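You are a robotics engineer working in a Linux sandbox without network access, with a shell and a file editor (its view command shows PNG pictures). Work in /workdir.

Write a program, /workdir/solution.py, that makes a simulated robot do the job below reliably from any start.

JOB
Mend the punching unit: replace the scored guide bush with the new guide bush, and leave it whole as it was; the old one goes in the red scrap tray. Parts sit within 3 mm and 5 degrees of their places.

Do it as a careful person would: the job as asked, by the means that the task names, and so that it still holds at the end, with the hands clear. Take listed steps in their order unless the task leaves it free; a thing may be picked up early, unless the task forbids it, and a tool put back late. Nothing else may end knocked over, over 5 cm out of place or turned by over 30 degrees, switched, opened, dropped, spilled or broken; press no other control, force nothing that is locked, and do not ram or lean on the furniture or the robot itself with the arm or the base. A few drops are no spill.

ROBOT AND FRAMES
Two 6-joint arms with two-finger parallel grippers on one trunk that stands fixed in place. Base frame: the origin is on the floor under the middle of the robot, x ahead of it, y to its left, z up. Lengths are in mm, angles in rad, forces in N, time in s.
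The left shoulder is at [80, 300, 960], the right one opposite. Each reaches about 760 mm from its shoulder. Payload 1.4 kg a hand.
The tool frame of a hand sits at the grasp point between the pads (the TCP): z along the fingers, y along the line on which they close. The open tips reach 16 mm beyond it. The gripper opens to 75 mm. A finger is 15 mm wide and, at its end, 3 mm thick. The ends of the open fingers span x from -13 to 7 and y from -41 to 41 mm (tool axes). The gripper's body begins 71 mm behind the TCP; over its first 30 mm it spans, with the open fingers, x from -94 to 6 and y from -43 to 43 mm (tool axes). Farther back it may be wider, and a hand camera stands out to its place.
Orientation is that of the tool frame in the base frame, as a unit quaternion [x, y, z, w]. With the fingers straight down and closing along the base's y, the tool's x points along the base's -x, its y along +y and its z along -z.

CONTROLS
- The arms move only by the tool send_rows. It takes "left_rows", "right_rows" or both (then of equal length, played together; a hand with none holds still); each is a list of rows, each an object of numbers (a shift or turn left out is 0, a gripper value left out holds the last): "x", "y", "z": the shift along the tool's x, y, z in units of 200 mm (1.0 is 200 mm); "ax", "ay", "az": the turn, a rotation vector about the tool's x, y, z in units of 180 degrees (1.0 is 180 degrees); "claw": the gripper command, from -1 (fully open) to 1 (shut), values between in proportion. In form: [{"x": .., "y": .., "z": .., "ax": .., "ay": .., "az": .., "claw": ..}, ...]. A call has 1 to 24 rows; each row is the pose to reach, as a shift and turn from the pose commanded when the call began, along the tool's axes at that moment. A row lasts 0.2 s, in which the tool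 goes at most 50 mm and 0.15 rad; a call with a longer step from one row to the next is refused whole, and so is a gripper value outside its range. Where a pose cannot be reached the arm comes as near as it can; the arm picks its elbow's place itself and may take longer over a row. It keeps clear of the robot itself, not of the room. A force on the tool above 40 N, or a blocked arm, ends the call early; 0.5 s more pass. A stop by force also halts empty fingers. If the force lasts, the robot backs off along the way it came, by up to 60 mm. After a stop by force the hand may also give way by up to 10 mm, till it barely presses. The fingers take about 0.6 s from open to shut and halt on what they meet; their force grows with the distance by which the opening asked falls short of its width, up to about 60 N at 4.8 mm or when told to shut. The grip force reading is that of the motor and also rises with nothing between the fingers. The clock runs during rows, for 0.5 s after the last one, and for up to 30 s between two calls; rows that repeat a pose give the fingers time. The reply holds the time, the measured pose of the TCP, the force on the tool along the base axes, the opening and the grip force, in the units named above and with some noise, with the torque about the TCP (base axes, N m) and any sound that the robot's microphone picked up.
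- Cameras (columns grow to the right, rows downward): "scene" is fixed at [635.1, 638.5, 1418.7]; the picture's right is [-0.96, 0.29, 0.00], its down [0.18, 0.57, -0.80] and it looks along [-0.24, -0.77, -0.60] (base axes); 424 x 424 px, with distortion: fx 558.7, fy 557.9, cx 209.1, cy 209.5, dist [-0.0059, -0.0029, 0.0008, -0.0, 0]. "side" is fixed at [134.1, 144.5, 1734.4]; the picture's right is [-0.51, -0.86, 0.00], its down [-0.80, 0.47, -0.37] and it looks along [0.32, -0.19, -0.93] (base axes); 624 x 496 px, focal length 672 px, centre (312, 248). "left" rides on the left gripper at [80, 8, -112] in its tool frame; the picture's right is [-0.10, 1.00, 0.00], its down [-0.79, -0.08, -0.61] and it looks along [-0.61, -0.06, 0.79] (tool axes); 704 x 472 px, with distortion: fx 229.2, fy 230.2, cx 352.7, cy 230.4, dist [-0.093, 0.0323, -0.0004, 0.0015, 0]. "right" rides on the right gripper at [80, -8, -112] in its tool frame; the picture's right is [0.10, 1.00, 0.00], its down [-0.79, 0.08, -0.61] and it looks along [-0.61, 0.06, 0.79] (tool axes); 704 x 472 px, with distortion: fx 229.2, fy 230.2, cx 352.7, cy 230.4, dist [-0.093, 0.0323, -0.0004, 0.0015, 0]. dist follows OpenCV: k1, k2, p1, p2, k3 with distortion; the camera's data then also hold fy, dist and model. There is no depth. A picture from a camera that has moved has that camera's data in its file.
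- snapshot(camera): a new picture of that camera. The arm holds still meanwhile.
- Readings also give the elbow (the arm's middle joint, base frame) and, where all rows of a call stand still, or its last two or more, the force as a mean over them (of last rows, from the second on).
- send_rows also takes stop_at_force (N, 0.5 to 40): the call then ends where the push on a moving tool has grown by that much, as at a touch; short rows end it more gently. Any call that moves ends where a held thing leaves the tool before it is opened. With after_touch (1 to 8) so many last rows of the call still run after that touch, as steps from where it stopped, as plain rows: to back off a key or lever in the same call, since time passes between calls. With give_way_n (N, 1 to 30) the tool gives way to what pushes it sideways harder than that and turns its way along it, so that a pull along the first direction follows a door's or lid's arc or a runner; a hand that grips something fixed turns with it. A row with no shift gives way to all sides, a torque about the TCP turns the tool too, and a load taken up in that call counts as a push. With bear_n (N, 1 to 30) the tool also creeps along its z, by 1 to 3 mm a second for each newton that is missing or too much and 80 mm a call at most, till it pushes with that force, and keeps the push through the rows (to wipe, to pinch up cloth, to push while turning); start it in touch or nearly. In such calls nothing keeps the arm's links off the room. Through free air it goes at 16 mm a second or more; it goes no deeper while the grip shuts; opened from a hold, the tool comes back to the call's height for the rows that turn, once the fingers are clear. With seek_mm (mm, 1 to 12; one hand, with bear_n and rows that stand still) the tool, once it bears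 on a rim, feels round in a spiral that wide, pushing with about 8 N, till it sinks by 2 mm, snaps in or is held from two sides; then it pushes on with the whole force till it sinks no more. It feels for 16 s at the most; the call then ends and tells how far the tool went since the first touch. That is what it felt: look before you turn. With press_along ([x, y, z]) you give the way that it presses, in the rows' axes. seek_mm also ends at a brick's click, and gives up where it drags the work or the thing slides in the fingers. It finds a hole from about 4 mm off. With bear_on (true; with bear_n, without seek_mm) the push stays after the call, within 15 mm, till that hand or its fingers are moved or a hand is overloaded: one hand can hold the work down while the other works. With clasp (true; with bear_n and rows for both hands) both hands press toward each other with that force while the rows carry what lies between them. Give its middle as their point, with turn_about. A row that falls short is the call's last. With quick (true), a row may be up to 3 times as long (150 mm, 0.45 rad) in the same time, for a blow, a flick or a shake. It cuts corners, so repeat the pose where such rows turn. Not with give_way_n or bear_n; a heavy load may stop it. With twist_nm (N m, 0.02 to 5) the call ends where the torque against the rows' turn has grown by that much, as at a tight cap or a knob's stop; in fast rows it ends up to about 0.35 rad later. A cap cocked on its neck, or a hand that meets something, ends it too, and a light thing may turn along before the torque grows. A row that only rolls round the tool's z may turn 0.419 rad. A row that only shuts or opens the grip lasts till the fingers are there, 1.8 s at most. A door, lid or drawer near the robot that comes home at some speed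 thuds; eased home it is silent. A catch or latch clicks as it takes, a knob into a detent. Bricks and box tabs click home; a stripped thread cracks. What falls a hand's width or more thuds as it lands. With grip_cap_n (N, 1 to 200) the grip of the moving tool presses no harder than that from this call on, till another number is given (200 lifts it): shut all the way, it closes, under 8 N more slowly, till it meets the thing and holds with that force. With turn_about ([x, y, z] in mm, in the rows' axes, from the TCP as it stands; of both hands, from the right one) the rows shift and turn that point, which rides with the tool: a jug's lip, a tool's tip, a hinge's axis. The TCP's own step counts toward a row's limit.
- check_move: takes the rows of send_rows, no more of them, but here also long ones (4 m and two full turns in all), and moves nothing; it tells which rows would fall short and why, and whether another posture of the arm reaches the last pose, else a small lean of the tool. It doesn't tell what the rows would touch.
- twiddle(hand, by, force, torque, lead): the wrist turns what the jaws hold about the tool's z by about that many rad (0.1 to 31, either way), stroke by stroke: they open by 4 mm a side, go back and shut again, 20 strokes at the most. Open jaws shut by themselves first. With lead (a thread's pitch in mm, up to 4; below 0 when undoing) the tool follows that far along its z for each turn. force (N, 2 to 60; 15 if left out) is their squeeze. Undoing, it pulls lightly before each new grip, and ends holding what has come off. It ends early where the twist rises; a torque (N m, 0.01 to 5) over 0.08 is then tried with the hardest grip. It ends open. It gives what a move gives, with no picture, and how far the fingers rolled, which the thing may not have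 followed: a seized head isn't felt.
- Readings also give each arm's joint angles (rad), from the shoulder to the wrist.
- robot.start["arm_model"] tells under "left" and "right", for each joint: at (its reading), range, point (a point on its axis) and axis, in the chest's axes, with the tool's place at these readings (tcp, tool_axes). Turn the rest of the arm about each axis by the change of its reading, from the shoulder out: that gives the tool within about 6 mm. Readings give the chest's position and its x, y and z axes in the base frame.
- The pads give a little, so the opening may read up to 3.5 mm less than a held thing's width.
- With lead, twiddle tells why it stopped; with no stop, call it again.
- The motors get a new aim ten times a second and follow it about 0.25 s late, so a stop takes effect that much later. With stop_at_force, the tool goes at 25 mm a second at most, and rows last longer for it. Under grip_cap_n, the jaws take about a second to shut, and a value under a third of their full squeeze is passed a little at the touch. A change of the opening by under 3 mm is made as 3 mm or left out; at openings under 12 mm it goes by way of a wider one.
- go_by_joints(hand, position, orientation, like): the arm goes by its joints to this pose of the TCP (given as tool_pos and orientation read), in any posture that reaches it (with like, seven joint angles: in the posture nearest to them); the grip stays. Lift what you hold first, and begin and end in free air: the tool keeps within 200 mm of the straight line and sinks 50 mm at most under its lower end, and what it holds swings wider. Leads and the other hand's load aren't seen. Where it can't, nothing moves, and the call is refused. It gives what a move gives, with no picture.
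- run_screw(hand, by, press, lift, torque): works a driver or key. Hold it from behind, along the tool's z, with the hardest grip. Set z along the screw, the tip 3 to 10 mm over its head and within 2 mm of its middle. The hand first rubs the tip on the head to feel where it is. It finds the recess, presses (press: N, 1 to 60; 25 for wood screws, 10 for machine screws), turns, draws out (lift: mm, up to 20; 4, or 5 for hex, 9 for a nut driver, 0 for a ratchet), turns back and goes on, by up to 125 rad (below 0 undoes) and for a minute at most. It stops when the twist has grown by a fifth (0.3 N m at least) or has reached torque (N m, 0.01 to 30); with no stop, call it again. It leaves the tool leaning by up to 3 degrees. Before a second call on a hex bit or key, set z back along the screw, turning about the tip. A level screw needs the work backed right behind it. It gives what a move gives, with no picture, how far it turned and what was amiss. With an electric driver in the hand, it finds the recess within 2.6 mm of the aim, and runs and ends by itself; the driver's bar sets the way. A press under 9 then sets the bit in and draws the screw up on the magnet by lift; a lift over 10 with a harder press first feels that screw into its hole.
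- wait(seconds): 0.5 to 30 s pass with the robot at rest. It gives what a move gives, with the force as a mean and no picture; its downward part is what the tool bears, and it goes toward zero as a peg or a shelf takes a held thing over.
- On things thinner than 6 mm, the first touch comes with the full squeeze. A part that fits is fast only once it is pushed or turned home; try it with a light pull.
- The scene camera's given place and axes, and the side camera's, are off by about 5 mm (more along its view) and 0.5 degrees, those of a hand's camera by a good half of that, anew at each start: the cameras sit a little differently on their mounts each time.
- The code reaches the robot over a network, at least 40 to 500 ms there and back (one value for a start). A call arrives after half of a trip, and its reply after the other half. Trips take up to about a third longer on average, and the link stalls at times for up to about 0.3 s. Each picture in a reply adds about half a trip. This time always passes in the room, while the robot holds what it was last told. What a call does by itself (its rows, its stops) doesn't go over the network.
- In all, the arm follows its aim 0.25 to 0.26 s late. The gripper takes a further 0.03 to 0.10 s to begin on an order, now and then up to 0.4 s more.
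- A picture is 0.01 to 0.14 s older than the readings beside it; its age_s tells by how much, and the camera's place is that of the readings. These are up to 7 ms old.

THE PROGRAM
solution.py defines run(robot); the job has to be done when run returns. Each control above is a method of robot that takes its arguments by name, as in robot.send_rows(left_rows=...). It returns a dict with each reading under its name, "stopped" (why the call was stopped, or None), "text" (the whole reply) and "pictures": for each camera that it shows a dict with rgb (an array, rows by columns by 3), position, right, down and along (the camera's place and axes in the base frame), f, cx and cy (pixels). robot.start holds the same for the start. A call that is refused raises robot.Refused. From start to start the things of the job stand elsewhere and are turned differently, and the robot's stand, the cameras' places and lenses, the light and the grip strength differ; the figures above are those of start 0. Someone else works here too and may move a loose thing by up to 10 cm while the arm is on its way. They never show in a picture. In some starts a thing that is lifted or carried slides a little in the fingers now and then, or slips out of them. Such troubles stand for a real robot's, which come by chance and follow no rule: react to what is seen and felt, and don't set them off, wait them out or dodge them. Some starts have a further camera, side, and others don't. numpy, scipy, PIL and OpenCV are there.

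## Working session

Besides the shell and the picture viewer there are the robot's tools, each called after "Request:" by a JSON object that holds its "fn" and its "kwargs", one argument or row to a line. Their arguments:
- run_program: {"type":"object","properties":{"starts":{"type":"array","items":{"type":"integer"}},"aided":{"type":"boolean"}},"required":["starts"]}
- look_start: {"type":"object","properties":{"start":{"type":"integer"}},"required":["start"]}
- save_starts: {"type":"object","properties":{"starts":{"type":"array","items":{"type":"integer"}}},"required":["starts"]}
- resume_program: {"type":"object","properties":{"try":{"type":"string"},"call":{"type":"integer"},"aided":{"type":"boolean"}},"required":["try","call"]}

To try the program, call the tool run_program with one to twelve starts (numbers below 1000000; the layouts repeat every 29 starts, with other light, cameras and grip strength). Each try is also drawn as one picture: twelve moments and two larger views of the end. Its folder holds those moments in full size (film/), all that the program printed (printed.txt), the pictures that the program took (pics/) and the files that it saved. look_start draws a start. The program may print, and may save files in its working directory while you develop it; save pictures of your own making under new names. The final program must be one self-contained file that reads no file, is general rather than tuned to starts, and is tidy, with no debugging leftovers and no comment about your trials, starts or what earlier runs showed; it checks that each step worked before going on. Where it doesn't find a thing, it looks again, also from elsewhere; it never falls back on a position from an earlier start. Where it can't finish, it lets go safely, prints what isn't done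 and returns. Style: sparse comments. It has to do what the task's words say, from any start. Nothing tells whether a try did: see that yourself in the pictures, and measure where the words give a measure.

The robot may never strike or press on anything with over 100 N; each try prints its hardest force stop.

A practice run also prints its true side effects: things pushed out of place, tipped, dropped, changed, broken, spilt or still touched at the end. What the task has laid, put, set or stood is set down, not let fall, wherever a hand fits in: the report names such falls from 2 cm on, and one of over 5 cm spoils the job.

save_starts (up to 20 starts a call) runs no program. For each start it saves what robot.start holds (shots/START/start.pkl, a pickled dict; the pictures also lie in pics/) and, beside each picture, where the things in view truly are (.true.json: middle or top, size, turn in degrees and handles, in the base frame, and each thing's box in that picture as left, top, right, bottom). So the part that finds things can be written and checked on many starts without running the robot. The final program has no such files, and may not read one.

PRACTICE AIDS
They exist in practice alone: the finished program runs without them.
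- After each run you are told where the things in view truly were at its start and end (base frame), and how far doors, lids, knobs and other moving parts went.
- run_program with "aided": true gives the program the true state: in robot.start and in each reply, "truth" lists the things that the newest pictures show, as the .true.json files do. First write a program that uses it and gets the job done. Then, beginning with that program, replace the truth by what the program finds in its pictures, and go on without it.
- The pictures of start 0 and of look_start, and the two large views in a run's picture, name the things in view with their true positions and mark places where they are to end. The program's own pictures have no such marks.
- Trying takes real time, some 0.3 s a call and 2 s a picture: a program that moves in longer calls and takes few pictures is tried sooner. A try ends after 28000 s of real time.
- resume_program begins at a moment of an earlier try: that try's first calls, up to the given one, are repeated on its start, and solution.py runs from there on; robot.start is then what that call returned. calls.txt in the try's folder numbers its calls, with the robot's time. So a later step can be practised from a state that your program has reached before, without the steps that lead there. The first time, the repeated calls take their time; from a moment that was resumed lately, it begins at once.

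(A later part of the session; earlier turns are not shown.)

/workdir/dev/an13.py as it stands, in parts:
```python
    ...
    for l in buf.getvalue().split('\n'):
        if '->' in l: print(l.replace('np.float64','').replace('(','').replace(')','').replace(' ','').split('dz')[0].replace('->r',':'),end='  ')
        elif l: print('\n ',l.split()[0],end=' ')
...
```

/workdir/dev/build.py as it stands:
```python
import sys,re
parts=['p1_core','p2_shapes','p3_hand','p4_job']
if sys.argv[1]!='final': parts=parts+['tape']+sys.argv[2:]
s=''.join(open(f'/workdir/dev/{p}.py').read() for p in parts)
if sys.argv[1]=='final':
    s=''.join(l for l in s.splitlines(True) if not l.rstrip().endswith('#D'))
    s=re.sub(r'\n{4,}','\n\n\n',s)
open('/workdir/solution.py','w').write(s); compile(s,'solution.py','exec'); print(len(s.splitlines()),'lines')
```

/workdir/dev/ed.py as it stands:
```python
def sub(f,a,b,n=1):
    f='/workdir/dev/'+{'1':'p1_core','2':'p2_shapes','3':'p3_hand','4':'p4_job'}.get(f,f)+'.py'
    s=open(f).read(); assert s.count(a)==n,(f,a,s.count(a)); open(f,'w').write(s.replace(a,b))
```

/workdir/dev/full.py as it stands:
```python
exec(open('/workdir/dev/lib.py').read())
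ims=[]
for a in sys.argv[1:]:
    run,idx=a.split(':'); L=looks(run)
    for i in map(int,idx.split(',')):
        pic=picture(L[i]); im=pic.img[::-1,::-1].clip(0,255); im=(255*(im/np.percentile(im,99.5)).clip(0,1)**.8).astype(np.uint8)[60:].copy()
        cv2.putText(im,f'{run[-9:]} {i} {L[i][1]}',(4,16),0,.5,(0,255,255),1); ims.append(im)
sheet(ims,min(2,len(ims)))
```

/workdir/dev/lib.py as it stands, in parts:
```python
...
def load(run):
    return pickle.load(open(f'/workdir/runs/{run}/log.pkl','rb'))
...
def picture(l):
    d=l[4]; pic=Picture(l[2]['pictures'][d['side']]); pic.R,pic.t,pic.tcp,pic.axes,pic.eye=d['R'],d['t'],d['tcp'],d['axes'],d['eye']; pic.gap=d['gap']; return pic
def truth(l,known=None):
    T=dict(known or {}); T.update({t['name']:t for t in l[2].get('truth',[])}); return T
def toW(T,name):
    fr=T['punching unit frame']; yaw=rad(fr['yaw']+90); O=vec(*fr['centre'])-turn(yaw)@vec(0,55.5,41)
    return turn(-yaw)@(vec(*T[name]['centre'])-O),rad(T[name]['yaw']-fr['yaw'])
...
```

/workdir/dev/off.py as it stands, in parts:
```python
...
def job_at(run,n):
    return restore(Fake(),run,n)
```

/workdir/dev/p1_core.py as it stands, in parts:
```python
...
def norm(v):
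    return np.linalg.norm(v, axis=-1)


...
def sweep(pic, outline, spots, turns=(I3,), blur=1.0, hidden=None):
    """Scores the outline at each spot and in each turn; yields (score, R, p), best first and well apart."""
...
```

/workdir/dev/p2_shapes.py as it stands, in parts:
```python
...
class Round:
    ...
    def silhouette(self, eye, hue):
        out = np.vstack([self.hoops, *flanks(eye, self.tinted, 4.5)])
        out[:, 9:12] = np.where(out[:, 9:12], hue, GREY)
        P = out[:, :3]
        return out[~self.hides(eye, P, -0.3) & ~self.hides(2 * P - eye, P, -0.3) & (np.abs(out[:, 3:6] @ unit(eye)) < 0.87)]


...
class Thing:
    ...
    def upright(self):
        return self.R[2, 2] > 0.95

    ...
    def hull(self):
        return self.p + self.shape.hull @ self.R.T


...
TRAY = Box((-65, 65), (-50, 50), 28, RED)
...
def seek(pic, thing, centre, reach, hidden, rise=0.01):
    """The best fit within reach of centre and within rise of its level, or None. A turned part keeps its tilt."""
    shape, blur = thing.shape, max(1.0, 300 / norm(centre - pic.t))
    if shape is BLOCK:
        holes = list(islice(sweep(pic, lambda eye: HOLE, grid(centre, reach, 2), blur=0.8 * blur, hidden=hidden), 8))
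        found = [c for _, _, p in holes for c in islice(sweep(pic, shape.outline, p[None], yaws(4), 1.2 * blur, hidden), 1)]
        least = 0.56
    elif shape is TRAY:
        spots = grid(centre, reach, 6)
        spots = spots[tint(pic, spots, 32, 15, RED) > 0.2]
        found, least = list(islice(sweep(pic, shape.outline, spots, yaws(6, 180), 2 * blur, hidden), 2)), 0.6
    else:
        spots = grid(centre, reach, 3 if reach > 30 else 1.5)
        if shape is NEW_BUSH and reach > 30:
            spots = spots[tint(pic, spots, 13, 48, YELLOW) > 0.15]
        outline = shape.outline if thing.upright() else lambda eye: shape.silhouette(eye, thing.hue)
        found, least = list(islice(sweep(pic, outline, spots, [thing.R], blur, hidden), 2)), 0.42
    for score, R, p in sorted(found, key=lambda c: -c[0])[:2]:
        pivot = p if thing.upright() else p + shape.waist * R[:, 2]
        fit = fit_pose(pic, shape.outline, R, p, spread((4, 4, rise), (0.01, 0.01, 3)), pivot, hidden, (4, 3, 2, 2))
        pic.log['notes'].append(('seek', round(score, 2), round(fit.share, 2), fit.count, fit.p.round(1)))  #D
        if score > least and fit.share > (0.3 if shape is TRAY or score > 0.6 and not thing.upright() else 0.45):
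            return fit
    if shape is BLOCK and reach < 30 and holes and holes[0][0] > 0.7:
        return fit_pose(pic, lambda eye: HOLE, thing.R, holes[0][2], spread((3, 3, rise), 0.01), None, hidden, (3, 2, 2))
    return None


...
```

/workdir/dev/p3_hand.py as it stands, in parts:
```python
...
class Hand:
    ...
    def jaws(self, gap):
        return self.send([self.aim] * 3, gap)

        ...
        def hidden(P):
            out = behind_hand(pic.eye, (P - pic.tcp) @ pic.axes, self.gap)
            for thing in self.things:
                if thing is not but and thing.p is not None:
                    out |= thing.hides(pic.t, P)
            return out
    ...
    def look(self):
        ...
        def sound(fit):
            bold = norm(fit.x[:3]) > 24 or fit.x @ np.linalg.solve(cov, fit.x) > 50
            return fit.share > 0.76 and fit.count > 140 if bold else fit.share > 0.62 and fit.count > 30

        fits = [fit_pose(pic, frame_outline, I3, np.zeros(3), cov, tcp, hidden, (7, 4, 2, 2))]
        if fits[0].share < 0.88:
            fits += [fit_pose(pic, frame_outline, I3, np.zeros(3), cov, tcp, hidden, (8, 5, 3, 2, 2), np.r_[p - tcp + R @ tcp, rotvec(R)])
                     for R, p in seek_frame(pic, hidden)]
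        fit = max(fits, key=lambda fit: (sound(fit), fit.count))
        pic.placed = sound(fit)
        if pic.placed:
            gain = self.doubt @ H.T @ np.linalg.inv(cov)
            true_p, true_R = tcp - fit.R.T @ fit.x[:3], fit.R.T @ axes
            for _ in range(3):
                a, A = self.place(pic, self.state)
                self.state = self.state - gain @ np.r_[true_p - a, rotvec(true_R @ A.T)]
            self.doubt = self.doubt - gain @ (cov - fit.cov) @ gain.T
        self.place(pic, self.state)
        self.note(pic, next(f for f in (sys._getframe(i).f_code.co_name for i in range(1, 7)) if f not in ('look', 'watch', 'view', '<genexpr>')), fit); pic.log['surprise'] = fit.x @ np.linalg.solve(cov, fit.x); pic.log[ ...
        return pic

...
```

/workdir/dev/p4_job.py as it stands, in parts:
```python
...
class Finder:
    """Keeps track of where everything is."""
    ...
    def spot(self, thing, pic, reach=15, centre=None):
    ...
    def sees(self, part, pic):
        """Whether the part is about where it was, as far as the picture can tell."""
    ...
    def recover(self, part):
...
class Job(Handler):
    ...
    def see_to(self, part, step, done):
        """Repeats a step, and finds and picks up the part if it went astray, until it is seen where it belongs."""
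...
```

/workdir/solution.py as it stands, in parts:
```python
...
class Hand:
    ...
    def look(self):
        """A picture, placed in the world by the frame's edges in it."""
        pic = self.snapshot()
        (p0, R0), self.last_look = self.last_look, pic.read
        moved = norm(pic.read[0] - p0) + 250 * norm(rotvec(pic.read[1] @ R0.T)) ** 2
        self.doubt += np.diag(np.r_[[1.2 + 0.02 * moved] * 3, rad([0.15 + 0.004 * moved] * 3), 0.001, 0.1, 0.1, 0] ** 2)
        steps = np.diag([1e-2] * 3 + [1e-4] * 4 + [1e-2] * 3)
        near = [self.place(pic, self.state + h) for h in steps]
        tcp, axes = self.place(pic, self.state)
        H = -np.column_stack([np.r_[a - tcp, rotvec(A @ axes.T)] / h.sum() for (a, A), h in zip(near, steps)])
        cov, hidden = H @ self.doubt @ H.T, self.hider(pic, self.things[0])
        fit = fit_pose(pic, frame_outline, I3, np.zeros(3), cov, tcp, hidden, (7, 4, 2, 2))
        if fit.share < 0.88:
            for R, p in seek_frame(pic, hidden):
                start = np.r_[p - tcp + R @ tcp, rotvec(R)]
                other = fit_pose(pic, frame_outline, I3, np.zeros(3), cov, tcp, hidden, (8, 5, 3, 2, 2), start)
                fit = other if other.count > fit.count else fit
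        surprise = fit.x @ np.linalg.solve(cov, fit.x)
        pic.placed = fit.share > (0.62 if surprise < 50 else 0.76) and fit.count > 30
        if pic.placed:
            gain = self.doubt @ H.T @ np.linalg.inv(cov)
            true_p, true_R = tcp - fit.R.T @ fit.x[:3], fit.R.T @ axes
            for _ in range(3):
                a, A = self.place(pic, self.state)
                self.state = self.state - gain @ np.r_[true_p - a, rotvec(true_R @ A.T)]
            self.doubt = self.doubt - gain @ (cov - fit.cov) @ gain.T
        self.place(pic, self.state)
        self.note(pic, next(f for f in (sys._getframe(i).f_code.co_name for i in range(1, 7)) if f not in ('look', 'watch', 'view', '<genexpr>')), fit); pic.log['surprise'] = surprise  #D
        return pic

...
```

```bash
cd /workdir; cat > /tmp/e.py <<'E'
exec(open('/workdir/dev/ed.py').read())
sub('3','''            bold = norm(fit.x[:3]) > 24 or fit.x @ np.linalg.solve(cov, fit.x) > 50
            return fit.share > 0.76 and fit.count > 140 if bold else fit.share > 0.62 and fit.count > 30
''','''            surprise = fit.x @ np.linalg.solve(cov, fit.x)
            return fit.share > (0.62 if surprise < 50 else 0.76) and fit.count > (30 if norm(fit.x[:3]) < 24 else 160)
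''')
E
python3 /tmp/e.py; cat > dev/t_refit.txt <<'E'
        job.hand.jaws(55); job.recover(job.punch)
        job.see_to(job.punch, job.refit_punch, is_home)
E
python3 dev/mkr.py t_refit.txt 049_start100:267; sed -n 264,272p runs/049_start100/calls.txt | cut -c1-150
```

```text
1828 lines
049_start100 267
264 383.7 s send_rows
265 385.8 s send_rows
266 385.9 s snapshot
267 388.0 s send_rows
268 389.5 s send_rows
269 391.4 s send_rows
270 392.6 s send_rows
271 392.8 s snapshot
272 394.7 s send_rows
```

Request:
{"fn": "resume_program", "kwargs": {
  "try": "049_start100",
  "call": 267,
  "aided": true
}}

```text
start 100: the program ran to its end; ended at 500 s after 63 calls; force stops 0; side effects: none; picture: runs/050_start100/film.png
truly, at the start (base frame, mm): guide bush middle [460.0, -297.0, 767.0], turned 131.0 degrees; stripper spring middle [483.0, -122.0, 849.0], turned -90.0 degrees; spring collar middle [483.0, -122.0, 871.0], turned -90.0 degrees; headed punch middle [483.0, -122.0, 838.0], turned -90.0 degrees; scored guide bush middle [483.0, -122.0, 811.0], turned -90.0 degrees; red scrap tray top [473.0, 100.0, 744.0], turned -90.0 degrees; tool block middle [463.0, -215.0, 755.0], turned -90.0 degrees; punching unit frame middle [483.0, -66.0, 781.0], turned -90.0 degrees; scrap tray middle [473.0, 100.0, 754.0], turned -90.0 degrees; green plug gauge middle [449.0, 253.0, 773.0], turned -90.0 degrees; blue plug gauge middle [425.0, 297.0, 773.0], turned -90.0 degrees; red plug gauge middle [497.0, 253.0, 773.0], turned -90.0 degrees; white plug gauge middle [473.0, 297.0, 773.0], turned -90.0 degrees; gauge block middle [473.0, 275.0, 751.0], turned -90.0 degrees; leaflet middle [660.0, -195.0, 873.0], turned -85.0 degrees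; yellow plug gauge middle [521.0, 297.0, 773.0], turned -90.0 degrees
truly, at the end (base frame, mm): guide bush middle [483.0, -122.0, 811.0], turned 165.0 degrees; stripper spring middle [482.0, -122.0, 849.0], turned -87.0 degrees; spring collar middle [482.0, -122.0, 871.0], turned -83.0 degrees; headed punch middle [482.0, -122.0, 838.0], turned -94.0 degrees; scored guide bush middle [442.0, 82.0, 771.0], turned -60.0 degrees; red scrap tray top [473.0, 100.0, 744.0], turned -90.0 degrees; punching unit frame middle [483.0, -66.0, 781.0], turned -90.0 degrees; tool block middle [463.0, -215.0, 755.0], turned -90.0 degrees; leaflet middle [660.0, -195.0, 873.0], turned -85.0 degrees; scrap tray middle [473.0, 100.0, 754.0], turned -90.0 degrees; blue plug gauge middle [425.0, 297.0, 773.0], turned -90.0 degrees; green plug gauge middle [449.0, 253.0, 773.0], turned -90.0 degrees; white plug gauge middle [473.0, 297.0, 773.0], turned -90.0 degrees; red plug gauge middle [497.0, 253.0, 773.0], turned -90.0 degrees; gauge block middle [473.0, 275.0, 751.0], turned -90.0 degrees; yellow plug gauge middle [521.0, 297.0, 773.0], turned -90.0 degrees
OK
```

```bash
cd /workdir; python3 dev/build.py dev xd; cat dev/sum.py
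```

```text
1813 lines
exec(open('/workdir/dev/lib.py').read())
NAME={'collar':('spring collar',5),'punch':('headed punch',52),'spring':('stripper spring',17),'scored bush':('scored guide bush',27.5),'new bush':('guide bush',27.5)}
def f(v): return '('+' '.join(f'{x:.0f}' for x in np.ravel(v))+')'
for run in sys.argv[1:]:
    run=run.rstrip('/').split('/')[-1]; print('==',run,open(f'/workdir/runs/{run}/printed.txt').read()[-300:].replace('\n',' | ')); T={}; k=-1; call=0; notes=[]
    for l in load(run):
        if l[0]=='look':
            k+=1; call+=1; T=truth(l,T); notes=[n for n in l[4]['notes'] if n[0]=='any']
            if not l[4]['share']>.62 and l[1]!='lookout': print(f'  {k} unplaced {l[1]} {l[4]["share"]:.2f}')
            if notes: 
                b=sorted(notes,key=lambda n:-n[2]-n[3]); o=[n for n in b if norm(n[4]-b[0][4])>12]
                print(f'  {k} any',*b[0][1:4],'other',*(o[0][1:4] if o else ''))
        elif l[0]=='send':
            call+=1
            if l[2]['stopped']: print('  STOP',l[2]['stopped'][:70])
        elif l[0]=='drop': print(f' {k} c{call} drop',l[1],f(l[2]))
        elif l[0]=='astray' and 'slipped' not in l[1]: print(f' {k} c{call}',l[1])
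        elif l[0]=='turn': print('  turn',l[2],'at',round(l[3]),'sw/pitch',l[5],l[6],'->',f(l[7]),l[8],l[9])
        elif l[0]=='found':
            n,h=NAME[l[1]]; c=l[2]+h*l[3]
            print('  found',l[1],f(c),f't{np.degrees(np.arccos(np.clip(l[3][2],-1,1))):.0f}',*(['err',f(c-toW(T,n)[0]),'T',T[n].get('tilt')] if n in T else []))
```

Request:
{"fn": "run_program", "kwargs": {
  "starts": [108,109,110,111,112,113],
  "aided": true
}}

```text
start 108: the program ran to its end; ended at 769 s after 382 calls; force stops 0; side effects: none; picture: runs/051_start108/film.png
truly, at the start (base frame, mm): guide bush middle [459.0, -302.0, 767.0], turned -117.0 degrees; stripper spring middle [483.0, -122.0, 849.0], turned -90.0 degrees; spring collar middle [483.0, -122.0, 871.0], turned -90.0 degrees; headed punch middle [483.0, -122.0, 838.0], turned -90.0 degrees; scored guide bush middle [483.0, -122.0, 811.0], turned -90.0 degrees; red scrap tray top [473.0, 100.0, 744.0], turned -90.0 degrees; blue plug gauge middle [425.0, 297.0, 773.0], turned -90.0 degrees; green plug gauge middle [449.0, 253.0, 773.0], turned -90.0 degrees; white plug gauge middle [473.0, 297.0, 773.0], turned -90.0 degrees; tool block middle [463.0, -215.0, 755.0], turned -90.0 degrees; red plug gauge middle [497.0, 253.0, 773.0], turned -90.0 degrees; gauge block middle [473.0, 275.0, 751.0], turned -90.0 degrees; yellow plug gauge middle [521.0, 297.0, 773.0], turned -90.0 degrees; punching unit frame middle [483.0, -66.0, 781.0], turned -90.0 degrees; stamped bracket middle [417.0, 470.0, 751.0], turned -90.0 degrees; scrap tray middle [473.0, 100.0, 754.0], turned -90.0 degrees
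truly, at the end (base frame, mm): guide bush middle [483.0, -122.0, 811.0], turned 51.0 degrees; stripper spring middle [482.0, -123.0, 849.0], turned -122.0 degrees; spring collar middle [482.0, -122.0, 871.0], turned -87.0 degrees; headed punch middle [482.0, -122.0, 838.0], turned -93.0 degrees; scored guide bush middle [474.0, 91.0, 760.0], turned 89.0 degrees; red scrap tray top [473.0, 100.0, 744.0], turned -90.0 degrees; tool block middle [455.0, -216.0, 755.0], turned -90.0 degrees; punching unit frame middle [483.0, -66.0, 781.0], turned -90.0 degrees; blue plug gauge middle [425.0, 297.0, 773.0], turned -90.0 degrees; green plug gauge middle [449.0, 253.0, 773.0], turned -90.0 degrees; white plug gauge middle [473.0, 297.0, 773.0], turned -90.0 degrees; red plug gauge middle [497.0, 253.0, 773.0], turned -90.0 degrees; gauge block middle [473.0, 275.0, 751.0], turned -90.0 degrees; yellow plug gauge middle [521.0, 297.0, 773.0], turned -90.0 degrees; leaflet middle [673.0, -139.0, 873.0], turned -92.0 degrees; stamped bracket middle [417.0, 470.0, 751.0], turned -90.0 degrees

start 109: the program ran to its end; ended at 1023 s after 398 calls; force stops 0; side effects: pu worn on the floor; pu worn was dropped, not set down; picture: runs/051_start109/film.png
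truly, at the start (base frame, mm): guide bush middle [394.0, -358.0, 767.0], turned 154.0 degrees; stripper spring middle [483.0, -172.0, 849.0], turned -90.0 degrees; spring collar middle [483.0, -172.0, 871.0], turned -90.0 degrees; headed punch middle [483.0, -172.0, 838.0], turned -90.0 degrees; scored guide bush middle [483.0, -172.0, 811.0], turned -90.0 degrees; red scrap tray top [473.0, 50.0, 744.0], turned -90.0 degrees; blue plug gauge middle [425.0, 247.0, 773.0], turned -90.0 degrees; green plug gauge middle [449.0, 203.0, 773.0], turned -90.0 degrees; white plug gauge middle [473.0, 247.0, 773.0], turned -90.0 degrees; tool block middle [463.0, -265.0, 755.0], turned -90.0 degrees; stamped bracket middle [417.0, 420.0, 751.0], turned -90.0 degrees; red plug gauge middle [497.0, 203.0, 773.0], turned -90.0 degrees; gauge block middle [473.0, 225.0, 751.0], turned -90.0 degrees; yellow plug gauge middle [521.0, 247.0, 773.0], turned -90.0 degrees; punching unit frame middle [483.0, -116.0, 781.0], turned -90.0 degrees; scrap tray middle [473.0, 50.0, 754.0], turned -90.0 degrees
truly, at the end (base frame, mm): guide bush middle [483.0, -172.0, 811.0], turned -120.0 degrees; stripper spring middle [483.0, -172.0, 849.0], turned -120.0 degrees; spring collar middle [483.0, -173.0, 871.0], turned -134.0 degrees; headed punch middle [483.0, -173.0, 838.0], turned -131.0 degrees; scored guide bush middle [-64.0, -355.0, 16.0], turned -130.0 degrees; red scrap tray top [473.0, 50.0, 744.0], turned -90.0 degrees; punching unit frame middle [483.0, -117.0, 781.0], turned -90.0 degrees; tool block middle [463.0, -265.0, 755.0], turned -90.0 degrees; blue plug gauge middle [425.0, 247.0, 773.0], turned -90.0 degrees; green plug gauge middle [449.0, 203.0, 773.0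], turned -90.0 degrees; white plug gauge middle [473.0, 247.0, 773.0], turned -90.0 degrees; red plug gauge middle [497.0, 203.0, 773.0], turned -90.0 degrees; stamped bracket middle [417.0, 420.0, 751.0], turned -90.0 degrees; gauge block middle [473.0, 225.0, 751.0], turned -90.0 degrees; yellow plug gauge middle [521.0, 247.0, 773.0], turned -90.0 degrees; leaflet middle [696.0, -172.0, 873.0], turned -90.0 degrees
Trouble: the scored bush was not found again
Not done: put the scored bush in the scrap tray

start 110: the program ran to its end; ended at 1083 s after 500 calls; force stops 0; side effects: none; picture: runs/051_start110/film.png
truly, at the start (base frame, mm): guide bush middle [404.0, -158.0, 767.0], turned 174.0 degrees; stripper spring middle [483.0, -122.0, 849.0], turned -90.0 degrees; spring collar middle [483.0, -122.0, 871.0], turned -90.0 degrees; headed punch middle [483.0, -122.0, 838.0], turned -90.0 degrees; scored guide bush middle [483.0, -122.0, 811.0], turned -90.0 degrees; red scrap tray top [473.0, 100.0, 744.0], turned -90.0 degrees; tool block middle [463.0, -215.0, 755.0], turned -90.0 degrees; punching unit frame middle [483.0, -66.0, 781.0], turned -90.0 degrees; scrap tray middle [473.0, 100.0, 754.0], turned -90.0 degrees; green plug gauge middle [449.0, 253.0, 773.0], turned -90.0 degrees; blue plug gauge middle [425.0, 297.0, 773.0], turned -90.0 degrees; red plug gauge middle [497.0, 253.0, 773.0], turned -90.0 degrees; white plug gauge middle [473.0, 297.0, 773.0], turned -90.0 degrees; gauge block middle [473.0, 275.0, 751.0], turned -90.0 degrees; yellow plug gauge middle [521.0, 297.0, 773.0], turned -90.0 degrees; leaflet middle [665.0, -18.0, 873.0], turned -92.0 degrees
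truly, at the end (base frame, mm): guide bush middle [483.0, -122.0, 811.0], turned 172.0 degrees; stripper spring middle [483.0, -123.0, 849.0], turned -90.0 degrees; spring collar middle [482.0, -122.0, 871.0], turned -88.0 degrees; headed punch middle [483.0, -122.0, 838.0], turned -87.0 degrees; scored guide bush middle [485.0, 101.0, 759.0], turned -36.0 degrees; red scrap tray top [473.0, 100.0, 744.0], turned -90.0 degrees; blue plug gauge middle [425.0, 297.0, 773.0], turned -90.0 degrees; tool block middle [463.0, -215.0, 755.0], turned -90.0 degrees; punching unit frame middle [483.0, -66.0, 781.0], turned -90.0 degrees; green plug gauge middle [449.0, 253.0, 773.0], turned -90.0 degrees; white plug gauge middle [473.0, 297.0, 773.0], turned -90.0 degrees; red plug gauge middle [497.0, 253.0, 773.0], turned -90.0 degrees; gauge block middle [473.0, 275.0, 751.0], turned -90.0 degrees; yellow plug gauge middle [521.0, 297.0, 773.0], turned -90.0 degrees; stamped bracket middle [417.0, 470.0, 751.0], turned -90.0 degrees; leaflet middle [665.0, -18.0, 873.0], turned -92.0 degrees

start 111: the program ran to its end; ended at 548 s after 361 calls; force stops 0; side effects: none; picture: runs/051_start111/film.png
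truly, at the start (base frame, mm): guide bush middle [439.0, -325.0, 767.0], turned 14.0 degrees; stripper spring middle [483.0, -122.0, 849.0], turned -90.0 degrees; spring collar middle [483.0, -122.0, 871.0], turned -90.0 degrees; headed punch middle [483.0, -122.0, 838.0], turned -90.0 degrees; scored guide bush middle [483.0, -122.0, 811.0], turned -90.0 degrees; red scrap tray top [473.0, 100.0, 744.0], turned -90.0 degrees; blue plug gauge middle [425.0, 297.0, 773.0], turned -90.0 degrees; green plug gauge middle [449.0, 253.0, 773.0], turned -90.0 degrees; white plug gauge middle [473.0, 297.0, 773.0], turned -90.0 degrees; red plug gauge middle [497.0, 253.0, 773.0], turned -90.0 degrees; gauge block middle [473.0, 275.0, 751.0], turned -90.0 degrees; yellow plug gauge middle [521.0, 297.0, 773.0], turned -90.0 degrees; tool block middle [463.0, -215.0, 755.0], turned -90.0 degrees; punching unit frame middle [483.0, -66.0, 781.0], turned -90.0 degrees; stamped bracket middle [417.0, 470.0, 751.0], turned -90.0 degrees; scrap tray middle [473.0, 100.0, 754.0], turned -90.0 degrees
truly, at the end (base frame, mm): guide bush middle [483.0, -122.0, 811.0], turned 38.0 degrees; stripper spring middle [483.0, -123.0, 849.0], turned -83.0 degrees; spring collar middle [481.0, -122.0, 871.0], turned -89.0 degrees; headed punch middle [482.0, -122.0, 838.0], turned -86.0 degrees; scored guide bush middle [442.0, 86.0, 771.0], turned -44.0 degrees; red scrap tray top [473.0, 100.0, 744.0], turned -90.0 degrees; tool block middle [462.0, -215.0, 755.0], turned -90.0 degrees; blue plug gauge middle [425.0, 297.0, 773.0], turned -90.0 degrees; punching unit frame middle [483.0, -66.0, 781.0], turned -90.0 degrees; green plug gauge middle [449.0, 253.0, 773.0], turned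 -90.0 degrees; white plug gauge middle [473.0, 297.0, 773.0], turned -90.0 degrees; red plug gauge middle [497.0, 253.0, 773.0], turned -90.0 degrees; gauge block middle [473.0, 275.0, 751.0], turned -90.0 degrees; yellow plug gauge middle [521.0, 297.0, 773.0], turned -90.0 degrees; stamped bracket middle [417.0, 470.0, 751.0], turned -90.0 degrees; scrap tray middle [473.0, 100.0, 754.0], turned -90.0 degrees

start 112: the program ran to its end; ended at 750 s after 444 calls; force stops 0; side effects: none; picture: runs/051_start112/film.png
truly, at the start (base frame, mm): guide bush middle [417.0, -249.0, 767.0], turned 159.0 degrees; stripper spring middle [483.0, -122.0, 849.0], turned -90.0 degrees; spring collar middle [483.0, -122.0, 871.0], turned -90.0 degrees; headed punch middle [483.0, -122.0, 838.0], turned -90.0 degrees; scored guide bush middle [483.0, -122.0, 811.0], turned -90.0 degrees; red scrap tray top [473.0, 100.0, 744.0], turned -90.0 degrees; blue plug gauge middle [425.0, 297.0, 773.0], turned -90.0 degrees; green plug gauge middle [449.0, 253.0, 773.0], turned -90.0 degrees; white plug gauge middle [473.0, 297.0, 773.0], turned -90.0 degrees; red plug gauge middle [497.0, 253.0, 773.0], turned -90.0 degrees; gauge block middle [473.0, 275.0, 751.0], turned -90.0 degrees; yellow plug gauge middle [521.0, 297.0, 773.0], turned -90.0 degrees; punching unit frame middle [483.0, -66.0, 781.0], turned -90.0 degrees; stamped bracket middle [417.0, 470.0, 751.0], turned -90.0 degrees; tool block middle [493.0, -249.0, 755.0], turned -96.0 degrees; scrap tray middle [473.0, 100.0, 754.0], turned -90.0 degrees
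truly, at the end (base frame, mm): guide bush middle [483.0, -122.0, 811.0], turned 176.0 degrees; stripper spring middle [483.0, -123.0, 849.0], turned -152.0 degrees; spring collar middle [482.0, -122.0, 871.0], turned -87.0 degrees; headed punch middle [483.0, -122.0, 838.0], turned -87.0 degrees; scored guide bush middle [467.0, 107.0, 759.0], turned -47.0 degrees; red scrap tray top [473.0, 100.0, 744.0], turned -90.0 degrees; punching unit frame middle [483.0, -67.0, 781.0], turned -90.0 degrees; blue plug gauge middle [425.0, 297.0, 773.0], turned -90.0 degrees; tool block middle [493.0, -249.0, 755.0], turned -96.0 degrees; green plug gauge middle [449.0, 253.0, 773.0], turned -90.0 degrees; white plug gauge middle [473.0, 297.0, 773.0], turned -90.0 degrees; red plug gauge middle [497.0, 253.0, 773.0], turned -90.0 degrees; gauge block middle [473.0, 275.0, 751.0], turned -90.0 degrees; yellow plug gauge middle [521.0, 297.0, 773.0], turned -90.0 degrees; stamped bracket middle [417.0, 470.0, 751.0], turned -90.0 degrees; leaflet middle [691.0, -82.0, 873.0], turned -90.0 degrees

start 113: the program ran to its end; ended at 783 s after 362 calls; force stops 0; side effects: none; picture: runs/051_start113/film.png
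truly, at the start (base frame, mm): guide bush middle [415.0, -130.0, 767.0], turned 41.0 degrees; stripper spring middle [483.0, -122.0, 849.0], turned -90.0 degrees; spring collar middle [483.0, -122.0, 871.0], turned -90.0 degrees; headed punch middle [483.0, -122.0, 838.0], turned -90.0 degrees; scored guide bush middle [483.0, -122.0, 811.0], turned -90.0 degrees; red scrap tray top [473.0, 100.0, 744.0], turned -90.0 degrees; tool block middle [463.0, -215.0, 755.0], turned -90.0 degrees; punching unit frame middle [483.0, -66.0, 781.0], turned -90.0 degrees; scrap tray middle [473.0, 100.0, 754.0], turned -90.0 degrees; green plug gauge middle [449.0, 253.0, 773.0], turned -90.0 degrees; blue plug gauge middle [425.0, 297.0, 773.0], turned -90.0 degrees; red plug gauge middle [497.0, 253.0, 773.0], turned -90.0 degrees; white plug gauge middle [473.0, 297.0, 773.0], turned -90.0 degrees; gauge block middle [473.0, 275.0, 751.0], turned -90.0 degrees; yellow plug gauge middle [521.0, 297.0, 773.0], turned -90.0 degrees; leaflet middle [689.0, -121.0, 873.0], turned -88.0 degrees
truly, at the end (base frame, mm): guide bush middle [483.0, -122.0, 811.0], turned 53.0 degrees; stripper spring middle [482.0, -122.0, 849.0], turned -81.0 degrees; spring collar middle [482.0, -122.0, 871.0], turned -89.0 degrees; headed punch middle [482.0, -122.0, 838.0], turned -92.0 degrees; scored guide bush middle [483.0, 110.0, 760.0], turned -40.0 degrees; red scrap tray top [473.0, 100.0, 744.0], turned -90.0 degrees; blue plug gauge middle [425.0, 297.0, 773.0], turned -90.0 degrees; tool block middle [462.0, -215.0, 755.0], turned -90.0 degrees; punching unit frame middle [483.0, -66.0, 781.0], turned -90.0 degrees; green plug gauge middle [449.0, 253.0, 773.0], turned -90.0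 degrees; white plug gauge middle [473.0, 297.0, 773.0], turned -90.0 degrees; red plug gauge middle [497.0, 253.0, 773.0], turned -90.0 degrees; gauge block middle [473.0, 275.0, 751.0], turned -90.0 degrees; yellow plug gauge middle [521.0, 297.0, 773.0], turned -90.0 degrees; stamped bracket middle [417.0, 470.0, 751.0], turned -90.0 degrees; leaflet middle [689.0, -121.0, 873.0], turned -88.0 degrees
```

```bash
cd /workdir; python3 dev/sum.py runs/051* | cut -c1-130
```

```text
== 051_start108 
 21 c75 drop spring (1 86 113)
  24 any 1 1.09 0.88 other 90 0.63 0.47
  found spring (-15 54 99) t0 err (1 -4 0) T 0
 30 c109 drop scored bush (-1 5 132)
  33 any 22 0.68 0.65 other 166 0.67 0.48
  36 any 155 0.73 0.82 other 17 0.6 0.5
  found scored bush (-2 -47 44) t155 err (1 1 1) T 154
  turn 262 at 43 sw/pitch -107 -21 -> (-9 222 4) 0 54
 41 c152 the hand was held off by something
  turn 461 at 10 sw/pitch -120 -39 -> (-6 225 4) -30 36
  53 any 81 0.88 0.79 other 80 0.64 0.39
  found scored bush (-10 212 20) t81 err (-1 -0 0) T 81
 58 c210 drop new bush (-29 -181 79)
  61 any 81 1.05 0.75 other 80 0.35 0.32
  found new bush (-67 -189 16) t81 err (-1 2 0) T 81
  turn 49 at 43 sw/pitch 18 27 -> (-80 0 0) 105 -54
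  71 any 0 1.07 0.83 other 154 0.77 0.35
  found new bush (-82 1 28) t0 err (1 1 0) T 0
== 051_start109 Trouble: the scored bush was not found again | Not done: put the scored bush in the scrap tray | 
 19 c67 drop spring (4 98 108)
  22 any 0 1.05 0.67 other 91 0.53 0.42
  found spring (2 71 99) t0 err (-0 3 0) T 0
 33 c122 drop scored bush (8 -6 101)
  36 any 82 0.55 0.36 other 39 0.51 0.36
  39 any 80 0.66 0.38 other 80 0.64 0.28
  42 any 81 0.59 0.28 other 81 0.57 0.17
  46 any 79 0.62 0.36 other 81 0.65 0.3
  49 any 80 0.68 0.28 other 80 0.65 0.26
 54 c180 drop new bush (-51 -108 100)
  57 any 79 0.87 0.64 other 59 0.74 0.44
  found new bush (-78 -166 16) t79 err (2 4 -0) T 81
  turn 206 at 43 sw/pitch -97 15 -> (0 118 82) -30 86
  58 unplaced grasp 0.00
  59 unplaced close_in 0.00
  60 unplaced close_in 0.00
  61 unplaced grasp 0.00
  63 unplaced lay 0.54
  68 any 1 1.02 0.66 other 170 0.49 0.34
  found new bush (2 119 110) t0 err (1 -1 0) T 0
 69 c226 the new bush is not where it was
  72 any 1 1.01 0.65 other 82 0.61 0.3
  found new bush (1 119 110) t0 err (0 -1 0) T 0
 73 c235 the new bush is not where it was
  76 any 1 1.02 0.65 other 82 0.63 0.3
  found new bush (2 119 110) t0 err (1 -1 0) T 0
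== 051_start110 
 19 c69 drop spring (-0 105 104)
  22 any 1 1.08 0.87 other 90 0.71 0.22
  found spring (1 89 99) t0 err (-1 4 0) T 0
 33 c124 drop scored bush (13 8 101)
  36 any 76 0.75 0.54 other 0 0.68 0.29
  39 any 78 0.89 0.42 other 126 0.77 0.34
  42 any 78 0.71 0.56 other 80 0.75 0.3
  46 any 81 0.66 0.33 other 80 0.59 0.34
  49 any 81 0.69 0.34 other 80 0.72 0.2
  found scored bush (-12 -10 97) t78 err (0 2 2) T 70
  turn 36 at 43 sw/pitch 19 27 -> (-7 222 4) 0 29
 51 c167 the scored bush is not where it was
  54 any 72 0.98 0.65 other 146 0.61 0.45
  found scored bush (-11 -12 96) t72 err (1 -0 1) T 70
  turn 76 at 43 sw/pitch 17 21 -> (-8 222 4) 15 29
  65 any 81 0.68 0.66 other 81 0.55 0.34
  68 any 81 0.85 0.25 other 81 0.76 0.33
  71 any 81 0.76 0.22 other 13 0.6 0.37
  75 any 81 1.02 0.83 other 136 0.66 0.4
  found scored bush (2 222 21) t81 err (-0 -0 2) T 81
 80 c246 drop new bush (-45 -20 104)
  83 any 1 0.96 0.8 other 154 0.62 0.31
  found new bush (-65 -31 28) t0 err (0 1 0) T 0
== 051_start111 
 32 c130 drop scored bush (-28 39 104)
  35 any 0 0.92 0.9 other 80 0.64 0.28
  found scored bush (-14 17 110) t0 err (0 -1 0) T 0
 48 c185 drop new bush (-55 -100 82)
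  51 any 1 1.05 0.85 other 80 0.39 0.3
  found new bush (-59 -114 57) t0 err (2 3 0) T 0
== 051_start112 
 19 c68 drop spring (-0 62 121)
  22 any 1 1.08 0.87 other 90 0.61 0.42
  found spring (1 31 99) t0 err (1 -3 0) T 0
 41 c153 drop scored bush (-62 81 110)
  44 any 81 0.95 0.82 other 166 0.7 0.38
  found scored bush (-75 52 17) t81 err (-0 -1 1) T 81
  turn 33 at 43 sw/pitch -16 27 -> (-7 222 4) 0 27
  56 any 81 0.95 0.87 other 143 0.65 0.45
  found scored bush (-16 227 21) t81 err (-0 -3 2) T 81
 61 c213 drop new bush (-69 -127 53)
  64 any 0 1.01 0.83 other 148 0.67 0.41
  found new bush (-70 -126 28) t0 err (2 2 0) T 0
== 051_start113 
 19 c66 drop spring (3 106 105)
  22 any 1 1.04 0.74 other 88 0.52 0.41
  found spring (12 85 99) t0 err (-0 1 0) T 0
 33 c121 drop scored bush (-37 68 104)
  36 any 81 0.83 0.78 other 155 0.75 0.44
  found scored bush (-68 51 17) t81 err (1 -1 1) T 81
  turn 50 at 43 sw/pitch -38 27 -> (-7 222 4) -30 27
 39 c137 the scored bush is not where it was
  42 any 81 0.91 0.78 other 150 0.72 0.37
  found scored bush (-68 51 17) t81 err (1 -0 1) T 81
  turn 64 at 43 sw/pitch -38 27 -> (-7 222 4) -15 27
 45 c150 the scored bush is not where it was
  48 any 81 0.91 0.8 other 149 0.73 0.39
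  found scored bush (-68 51 17) t81 err (1 -0 1) T 81
  turn 84 at 43 sw/pitch -38 27 -> (-9 222 4) -30 27
 51 c163 the scored bush is not where it was
  54 any 81 0.89 0.79 other 150 0.73 0.37
  found scored bush (-68 52 17) t81 err (1 0 1) T 81
  turn 69 at 43 sw/pitch -38 33 -> (-7 222 4) 0 32
 56 c174 the scored bush is not where it was
  59 any 81 0.93 0.8 other 149 0.75 0.39
  found scored bush (-68 51 17) t81 err (1 -0 1) T 81
  turn 93 at 43 sw/pitch -38 33 -> (-7 222 4) 0 33
  70 any 81 0.89 0.87 other 149 0.66 0.39
  found scored bush (1 231 21) t81 err (1 -1 1) T 81
```

```bash
cd /workdir; python3 dev/show.py 051_start113 37 63 | grep -v views | cut -c1-220; python3 dev/show.py 051_start109 68 80 | grep -v views | cut -c1-220;  python3 dev/show.py 051_start110 50 52 | cut -c1-220; python3 dev/full.py 051_start113:39,56 051_start109:69 051_start110:51
```

```text
37 c133 find 0.93/243 tcp(-107.6 122.5 283.9) g54.7 seek 0.88 0.53 131 (-7.0 221.9 0.0)
   turn scored bush 50 43.35 35.4 -38 27 (-7.0 221.9 4.0) -30 27
38 c135 grasp 0.94/160 tcp(-86.6 55.1 98.7) g51.7 seek 0.8 0.84 152 (-40.7 49.4 12.8)
39 c137 close_in 1.00/62 tcp(-86.5 53.3 41.8) g51.7 seek 0.32 0.78 124 (-41.1 49.7 12.8)
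   astray the scored bush is not where it was
   found scored bush (-40.9 48.5 12.3) (-1.0 0.1 0.2) 43.35
43 c146 find 0.93/240 tcp(-105.9 119.9 287.9) g51.7 seek 0.89 0.53 130 (-6.9 221.9 0.0)
   turn scored bush 64 43.35 35.4 -38 27 (-6.9 221.9 4.0) -15 27
44 c148 grasp 0.95/159 tcp(-86.3 54.5 97.8) g51.7 seek 0.81 0.85 153 (-40.6 49.1 12.3)
45 c150 close_in 0.98/60 tcp(-88.6 51.7 39.6) g51.7 seek 0.36 0.83 129 (-40.8 49.4 12.3)
   astray the scored bush is not where it was
   found scored bush (-41.1 48.5 12.3) (-1.0 0.1 0.2) 43.35
49 c159 find 0.93/235 tcp(-105.0 121.5 288.4) g51.7 seek 0.88 0.51 125 (-9.2 221.8 0.0)
   turn scored bush 84 43.35 35.4 -38 27 (-9.2 221.8 4.0) -30 27
50 c161 grasp 0.94/152 tcp(-88.9 53.3 95.5) g51.7 seek 0.8 0.85 153 (-40.6 49.2 12.3)
51 c163 close_in 0.97/58 tcp(-87.7 52.9 39.2) g51.7 seek 0.36 0.81 124 (-40.9 49.2 12.3)
   astray the scored bush is not where it was
   found scored bush (-40.8 48.6 12.4) (-1.0 0.1 0.2) 43.35
55 c172 find 0.93/243 tcp(-106.5 120.9 286.8) g51.7 seek 0.89 0.52 129 (-6.9 221.8 0.0)
   turn scored bush 69 43.35 35.4 -38 33 (-6.9 221.8 4.0) 0 32
56 c174 grasp 0.99/172 tcp(-86.0 53.4 95.6) g51.7 seek 0.56 0.37 64 (-46.3 50.1 12.4)
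   astray the scored bush is not where it was
   found scored bush (-40.9 48.4 12.4) (-1.0 0.1 0.2) 43.35
60 c182 find 0.93/235 tcp(-106.4 124.2 286.5) g51.7 seek 0.89 0.54 132 (-6.9 221.9 0.0)
   turn scored bush 93 43.35 35.4 -38 33 (-6.9 221.9 4.0) 0 33
61 c184 grasp 0.99/175 tcp(-85.9 52.0 95.8) g51.7 seek 0.56 0.51 90 (-42.0 49.3 12.4)
62 c186 close_in 0.97/62 tcp(-88.9 49.2 38.1) g51.7 seek 0.46 0.86 127 (-40.8 49.2 12.4)
   found new bush (2.1 119.3 82.0) (0.0 0.0 1.0) 43.35
   plan new bush (46.7 75.9 26.0)
69 c226 grasp 0.90/53 tcp(0.4 113.2 172.0) g57.5 seek 0.5 0.39 69 (1.3 122.7 82.0)
   astray the new bush is not where it was
   found new bush (1.4 119.2 82.0) (0.0 0.0 1.0) 43.35
   plan new bush (51.8 76.0 26.0)
73 c235 grasp 0.92/54 tcp(0.4 114.0 171.1) g57.5 seek 0.5 0.4 71 (0.8 123.3 82.0)
   astray the new bush is not where it was
   found new bush (1.7 119.3 82.0) (0.0 0.0 1.0) 43.35
   plan new bush (51.9 16.1 18.0)
77 c244 grasp 0.93/228 tcp(0.1 101.0 192.3) g57.5 seek 0.81 0.81 146 (0.7 119.6 82.0)
78 c246 close_in 0.98/243 tcp(-1.4 118.2 154.8) g57.5 seek 0.79 0.79 143 (0.5 119.7 82.0)
79 c252 close_in 0.98/251 tcp(-2.5 118.5 138.6) g57.5 seek 0.78 0.7 129 (0.4 119.4 82.0)
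   miss new bush 0 (0.2 0.1 0.8)
50 c165 find 0.94/203 tcp(-101.4 128.4 289.2) g55.2 seek 0.86 0.48 117 (-7.5 222.0 0.0)
   turn scored bush 36 43.35 35.4 19 27 (-7.5 222.0 4.0) 0 29
51 c167 grasp 0.90/263 tcp(-29.7 -21.6 154.9) g51.1 seek 0.59 0.43 72 (8.0 10.4 91.9)
   astray the scored bush is not where it was
```

View /tmp/v.png

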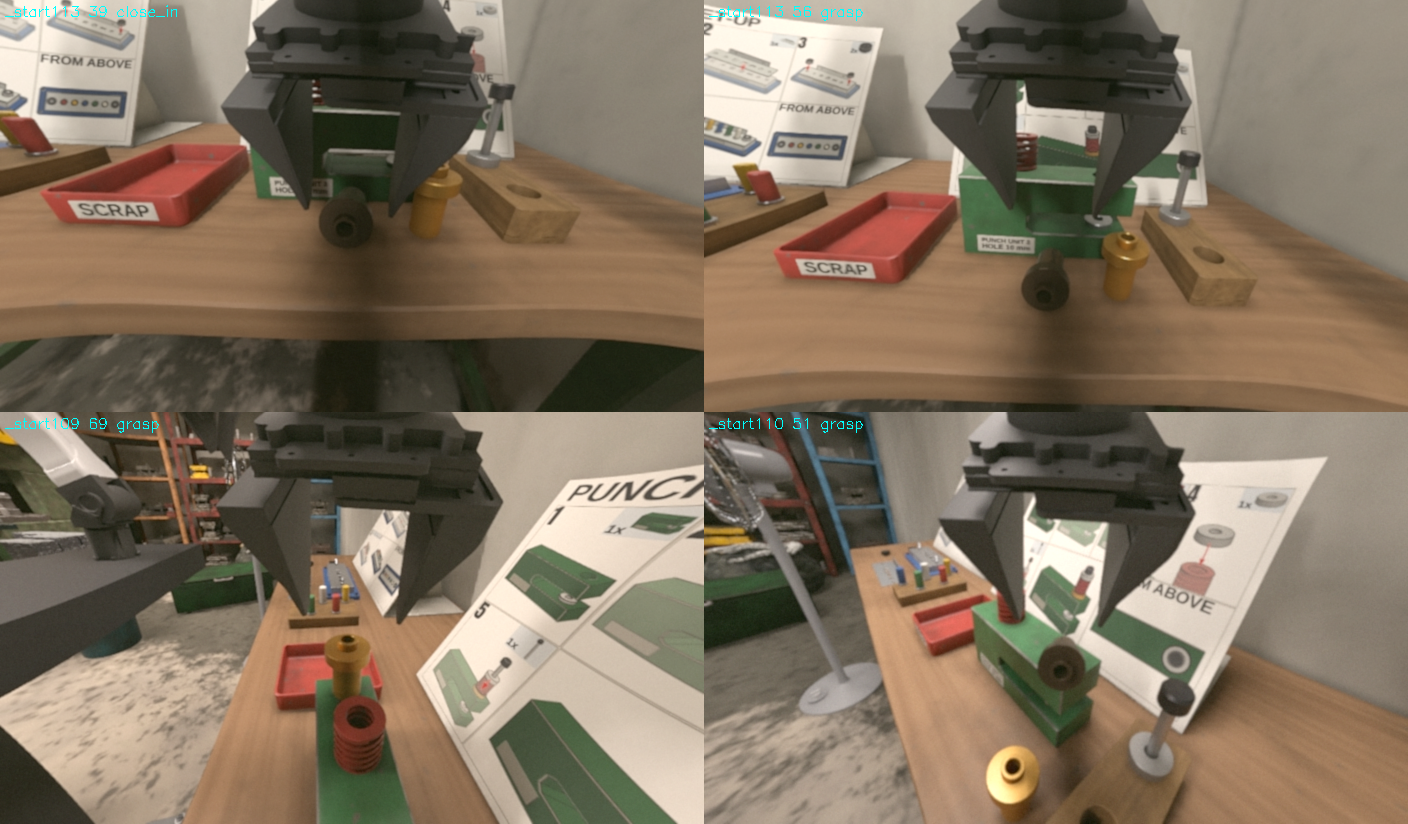

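```bash
cd /workdir; cat dev/off.py; cat > /tmp/e.py <<'E'
exec(open('/workdir/dev/ed.py').read())
sub('2','''        outline = shape.outline if thing.upright() else lambda eye: shape.silhouette(eye, thing.hue)
        found, least = list(islice(sweep(pic, outline, spots, [thing.R], blur, hidden), 2)), 0.42
    for score, R, p in sorted(found, key=lambda c: -c[0])[:2]:
''','''        outlines = [shape.outline] + [lambda eye: shape.silhouette(eye, thing.hue)] * (not thing.upright())
        found, least = [c for outline in outlines for c in islice(sweep(pic, outline, spots, [thing.R], blur, hidden), 2)], 0.42
    fits = []
    for score, R, p in sorted(found, key=lambda c: -c[0])[:2 if thing.upright() else 4]:
''')
sub('2','''        if score > least and fit.share > (0.3 if shape is TRAY or score > 0.6 and not thing.upright() else 0.45):
            return fit
''','''        if thing.upright() and score > least and fit.share > (0.3 if shape is TRAY else 0.45):
            return fit
        if not thing.upright() and score + fit.share > 0.9:
            fits.append((score + 2 * fit.share, len(fits), fit))
''')
sub('2','''None, hidden, (3, 2, 2))
    return None
''','''None, hidden, (3, 2, 2))
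    return max(fits)[2] if fits else None
''')
sub('4','''        if pic.placed:
            return self.spot(part, pic, 15 if part.p[2] < 1 else 6) or hidden(part.hull()).mean() > 0.6
        # With the frame out of sight, the part's size tells how high the hand is.
''','''        if pic.placed and (self.spot(part, pic, 15 if part.p[2] < 1 else 6) or hidden(part.hull()).mean() > 0.6):
            return True
        # With little of the frame in sight, the part's size tells how high the hand is.
''')
E
python3 /tmp/e.py
```

```text
import sys
src=''.join(open(f'/workdir/dev/{p}.py').read() for p in ('p1_core','p2_shapes','p3_hand','p4_job','tape'))
exec(src)
exec(open('/workdir/dev/lib.py').read().split('\n',2)[2])
class Fake:
    pass
def job_at(run,n):
    return restore(Fake(),run,n)
```

```bash
cd /workdir; cat > dev/se.py <<'E'
# offline check of Finder.sees on every logged grasp/close_in look of a part that lies (or listed looks)
exec(open('/workdir/dev/off.py').read())
import os
NAME={'punch':('headed punch',52),'spring':('stripper spring',17),'scored bush':('scored guide bush',27.5),'new bush':('guide bush',27.5)}
for run in sys.argv[1:]:
    run=run.rstrip('/').split('/')[-1]; k=-1; call=0; T={}; name=None
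    for l in load(run):
        call+=l[0] in('send','look')
        if l[0] in('turn','plan'): name=l[1]
        if l[0]=='look':
            k+=1; T=truth(l,T); d=l[4]
            if l[1] in('grasp','close_in') and d['notes'] and d['gap']>45 and (d['things'][name][0][2,2]<.95 or d['notes'][0][2]<.45):
                job=job_at(run,call-1); part=[t for t in job.things if t.name==name][0]; h=job.hand
                pic=picture(l); pic.read=d['p'],d['Rr']; pic.tilt=d['tilt']; pic.log=dict(notes=[]); pic.placed=d.get('placed',d['share']>.62); h.state=d['state'].copy(); h.gap=d['gap']
                ok=job.sees(part,pic); n,hh=NAME[name]
                print(run[-3:],k,name[:3],pic.placed,ok,'err',part.p+hh*part.R[:,2]-toW(T,n)[0],[(x[1],round(float(x[2]),2)) for x in pic.log['notes'] if x[0]=='seek'].__repr__().replace('np.float64','')[:110])
E
python3 dev/se.py runs/051*
```

```text
108 38 sco True True err [0.8 0.  1.2] [((0.78), 0.51), ((0.59), 0.69)]
108 39 sco True True err [1.2 8.3 1.2] [((0.79), 0.42), ((0.55), 0.35)]
108 40 sco True True err [0.1 6.5 0.2] [((0.69), 0.49), ((0.48), 0.49)]
108 41 sco True True err [0.1 7.5 0.2] [((0.72), 0.4), ((0.55), 0.38)]
108 62 new True True err [1.  2.7 0.2] [((0.95), 0.71), ((0.77), 0.71)]
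108 63 new True True err [1.1 3.  0.2] [((0.82), 0.73), ((0.7), 0.73)]
108 64 new True True err [1.8 3.1 0.2] [((0.89), 0.77), ((0.77), 0.78)]
109 58 new False True err [ 3.   2.9 -0.1] [((0.94), 0.73), ((0.69), 0.66), ((0.2), 0.09), ((0.06), 0.14), ((0.96), 0.66), ((0.69), 0.66), ((0.22), 0.09)
109 59 new False True err [ 4.8  3.  -0.1] [((0.96), 0.82), ((0.7), 0.82), ((0.1), 0.13), ((0.03), 0.17), ((0.96), 0.82), ((0.7), 0.81), ((0.1), 0.17), (
109 60 new False True err [ 5.3  4.1 -0.1] [((0.95), 0.72), ((0.73), 0.76), ((0.26), 0.2), ((0.13), 0.21), ((0.95), 0.79), ((0.73), 0.77), ((0.26), 0.22)
109 69 new True True err [0.8 7.7 0.5] [((0.5), 0.39), ((0.5), 0.73), ((0.63), 0.62)]
109 73 new True True err [0.6 8.7 0.5] [((0.5), 0.4), ((0.5), 0.71), ((0.64), 0.59)]
110 51 sco True True err [1.8 3.4 2.4] [((0.63), 0.48), ((0.59), 0.43)]
110 56 sco True True err [0.5 0.8 0.7] [((0.88), 0.76), ((0.76), 0.76)]
110 57 sco True True err [0.8 1.1 0.7] [((0.78), 0.72), ((0.67), 0.72)]
110 58 sco True True err [0.6 0.7 0.7] [((0.88), 0.75), ((0.82), 0.75)]
112 46 sco True True err [0.3 0.4 0.9] [((0.74), 0.79), ((0.73), 0.79)]
112 47 sco True True err [1.  0.9 0.9] [((0.77), 0.81), ((0.68), 0.81)]
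112 48 sco True True err [2.  0.8 0.9] [((0.76), 0.75), ((0.75), 0.76)]
113 38 sco True True err [1.3 1.  1.1] [((0.8), 0.84), ((0.74), 0.85)]
113 39 sco True True err [1.  1.1 1.1] [((0.63), 0.78), ((0.32), 0.78)]
113 44 sco True True err [1.5 0.8 0.7] [((0.81), 0.85), ((0.73), 0.85)]
113 45 sco True True err [1.2 0.8 0.7] [((0.73), 0.82), ((0.36), 0.83)]
113 50 sco True True err [1.5 0.9 0.8] [((0.8), 0.85), ((0.74), 0.85)]
113 51 sco True True err [1.1 0.7 0.8] [((0.69), 0.81), ((0.36), 0.81)]
113 56 sco True True err [1.4 0.8 0.7] [((0.77), 0.89), ((0.56), 0.37)]
113 61 sco True True err [1.1 0.8 0.8] [((0.77), 0.84), ((0.56), 0.51)]
113 62 sco True True err [1.2 0.6 0.8] [((0.77), 0.87), ((0.46), 0.86)]
113 63 sco True True err [ 0.9 -0.   0.8] [((0.68), 0.92), ((0.63), 0.92)]
```

```bash
cd /workdir; python3 dev/build.py dev
```

```text
1815 lines
```

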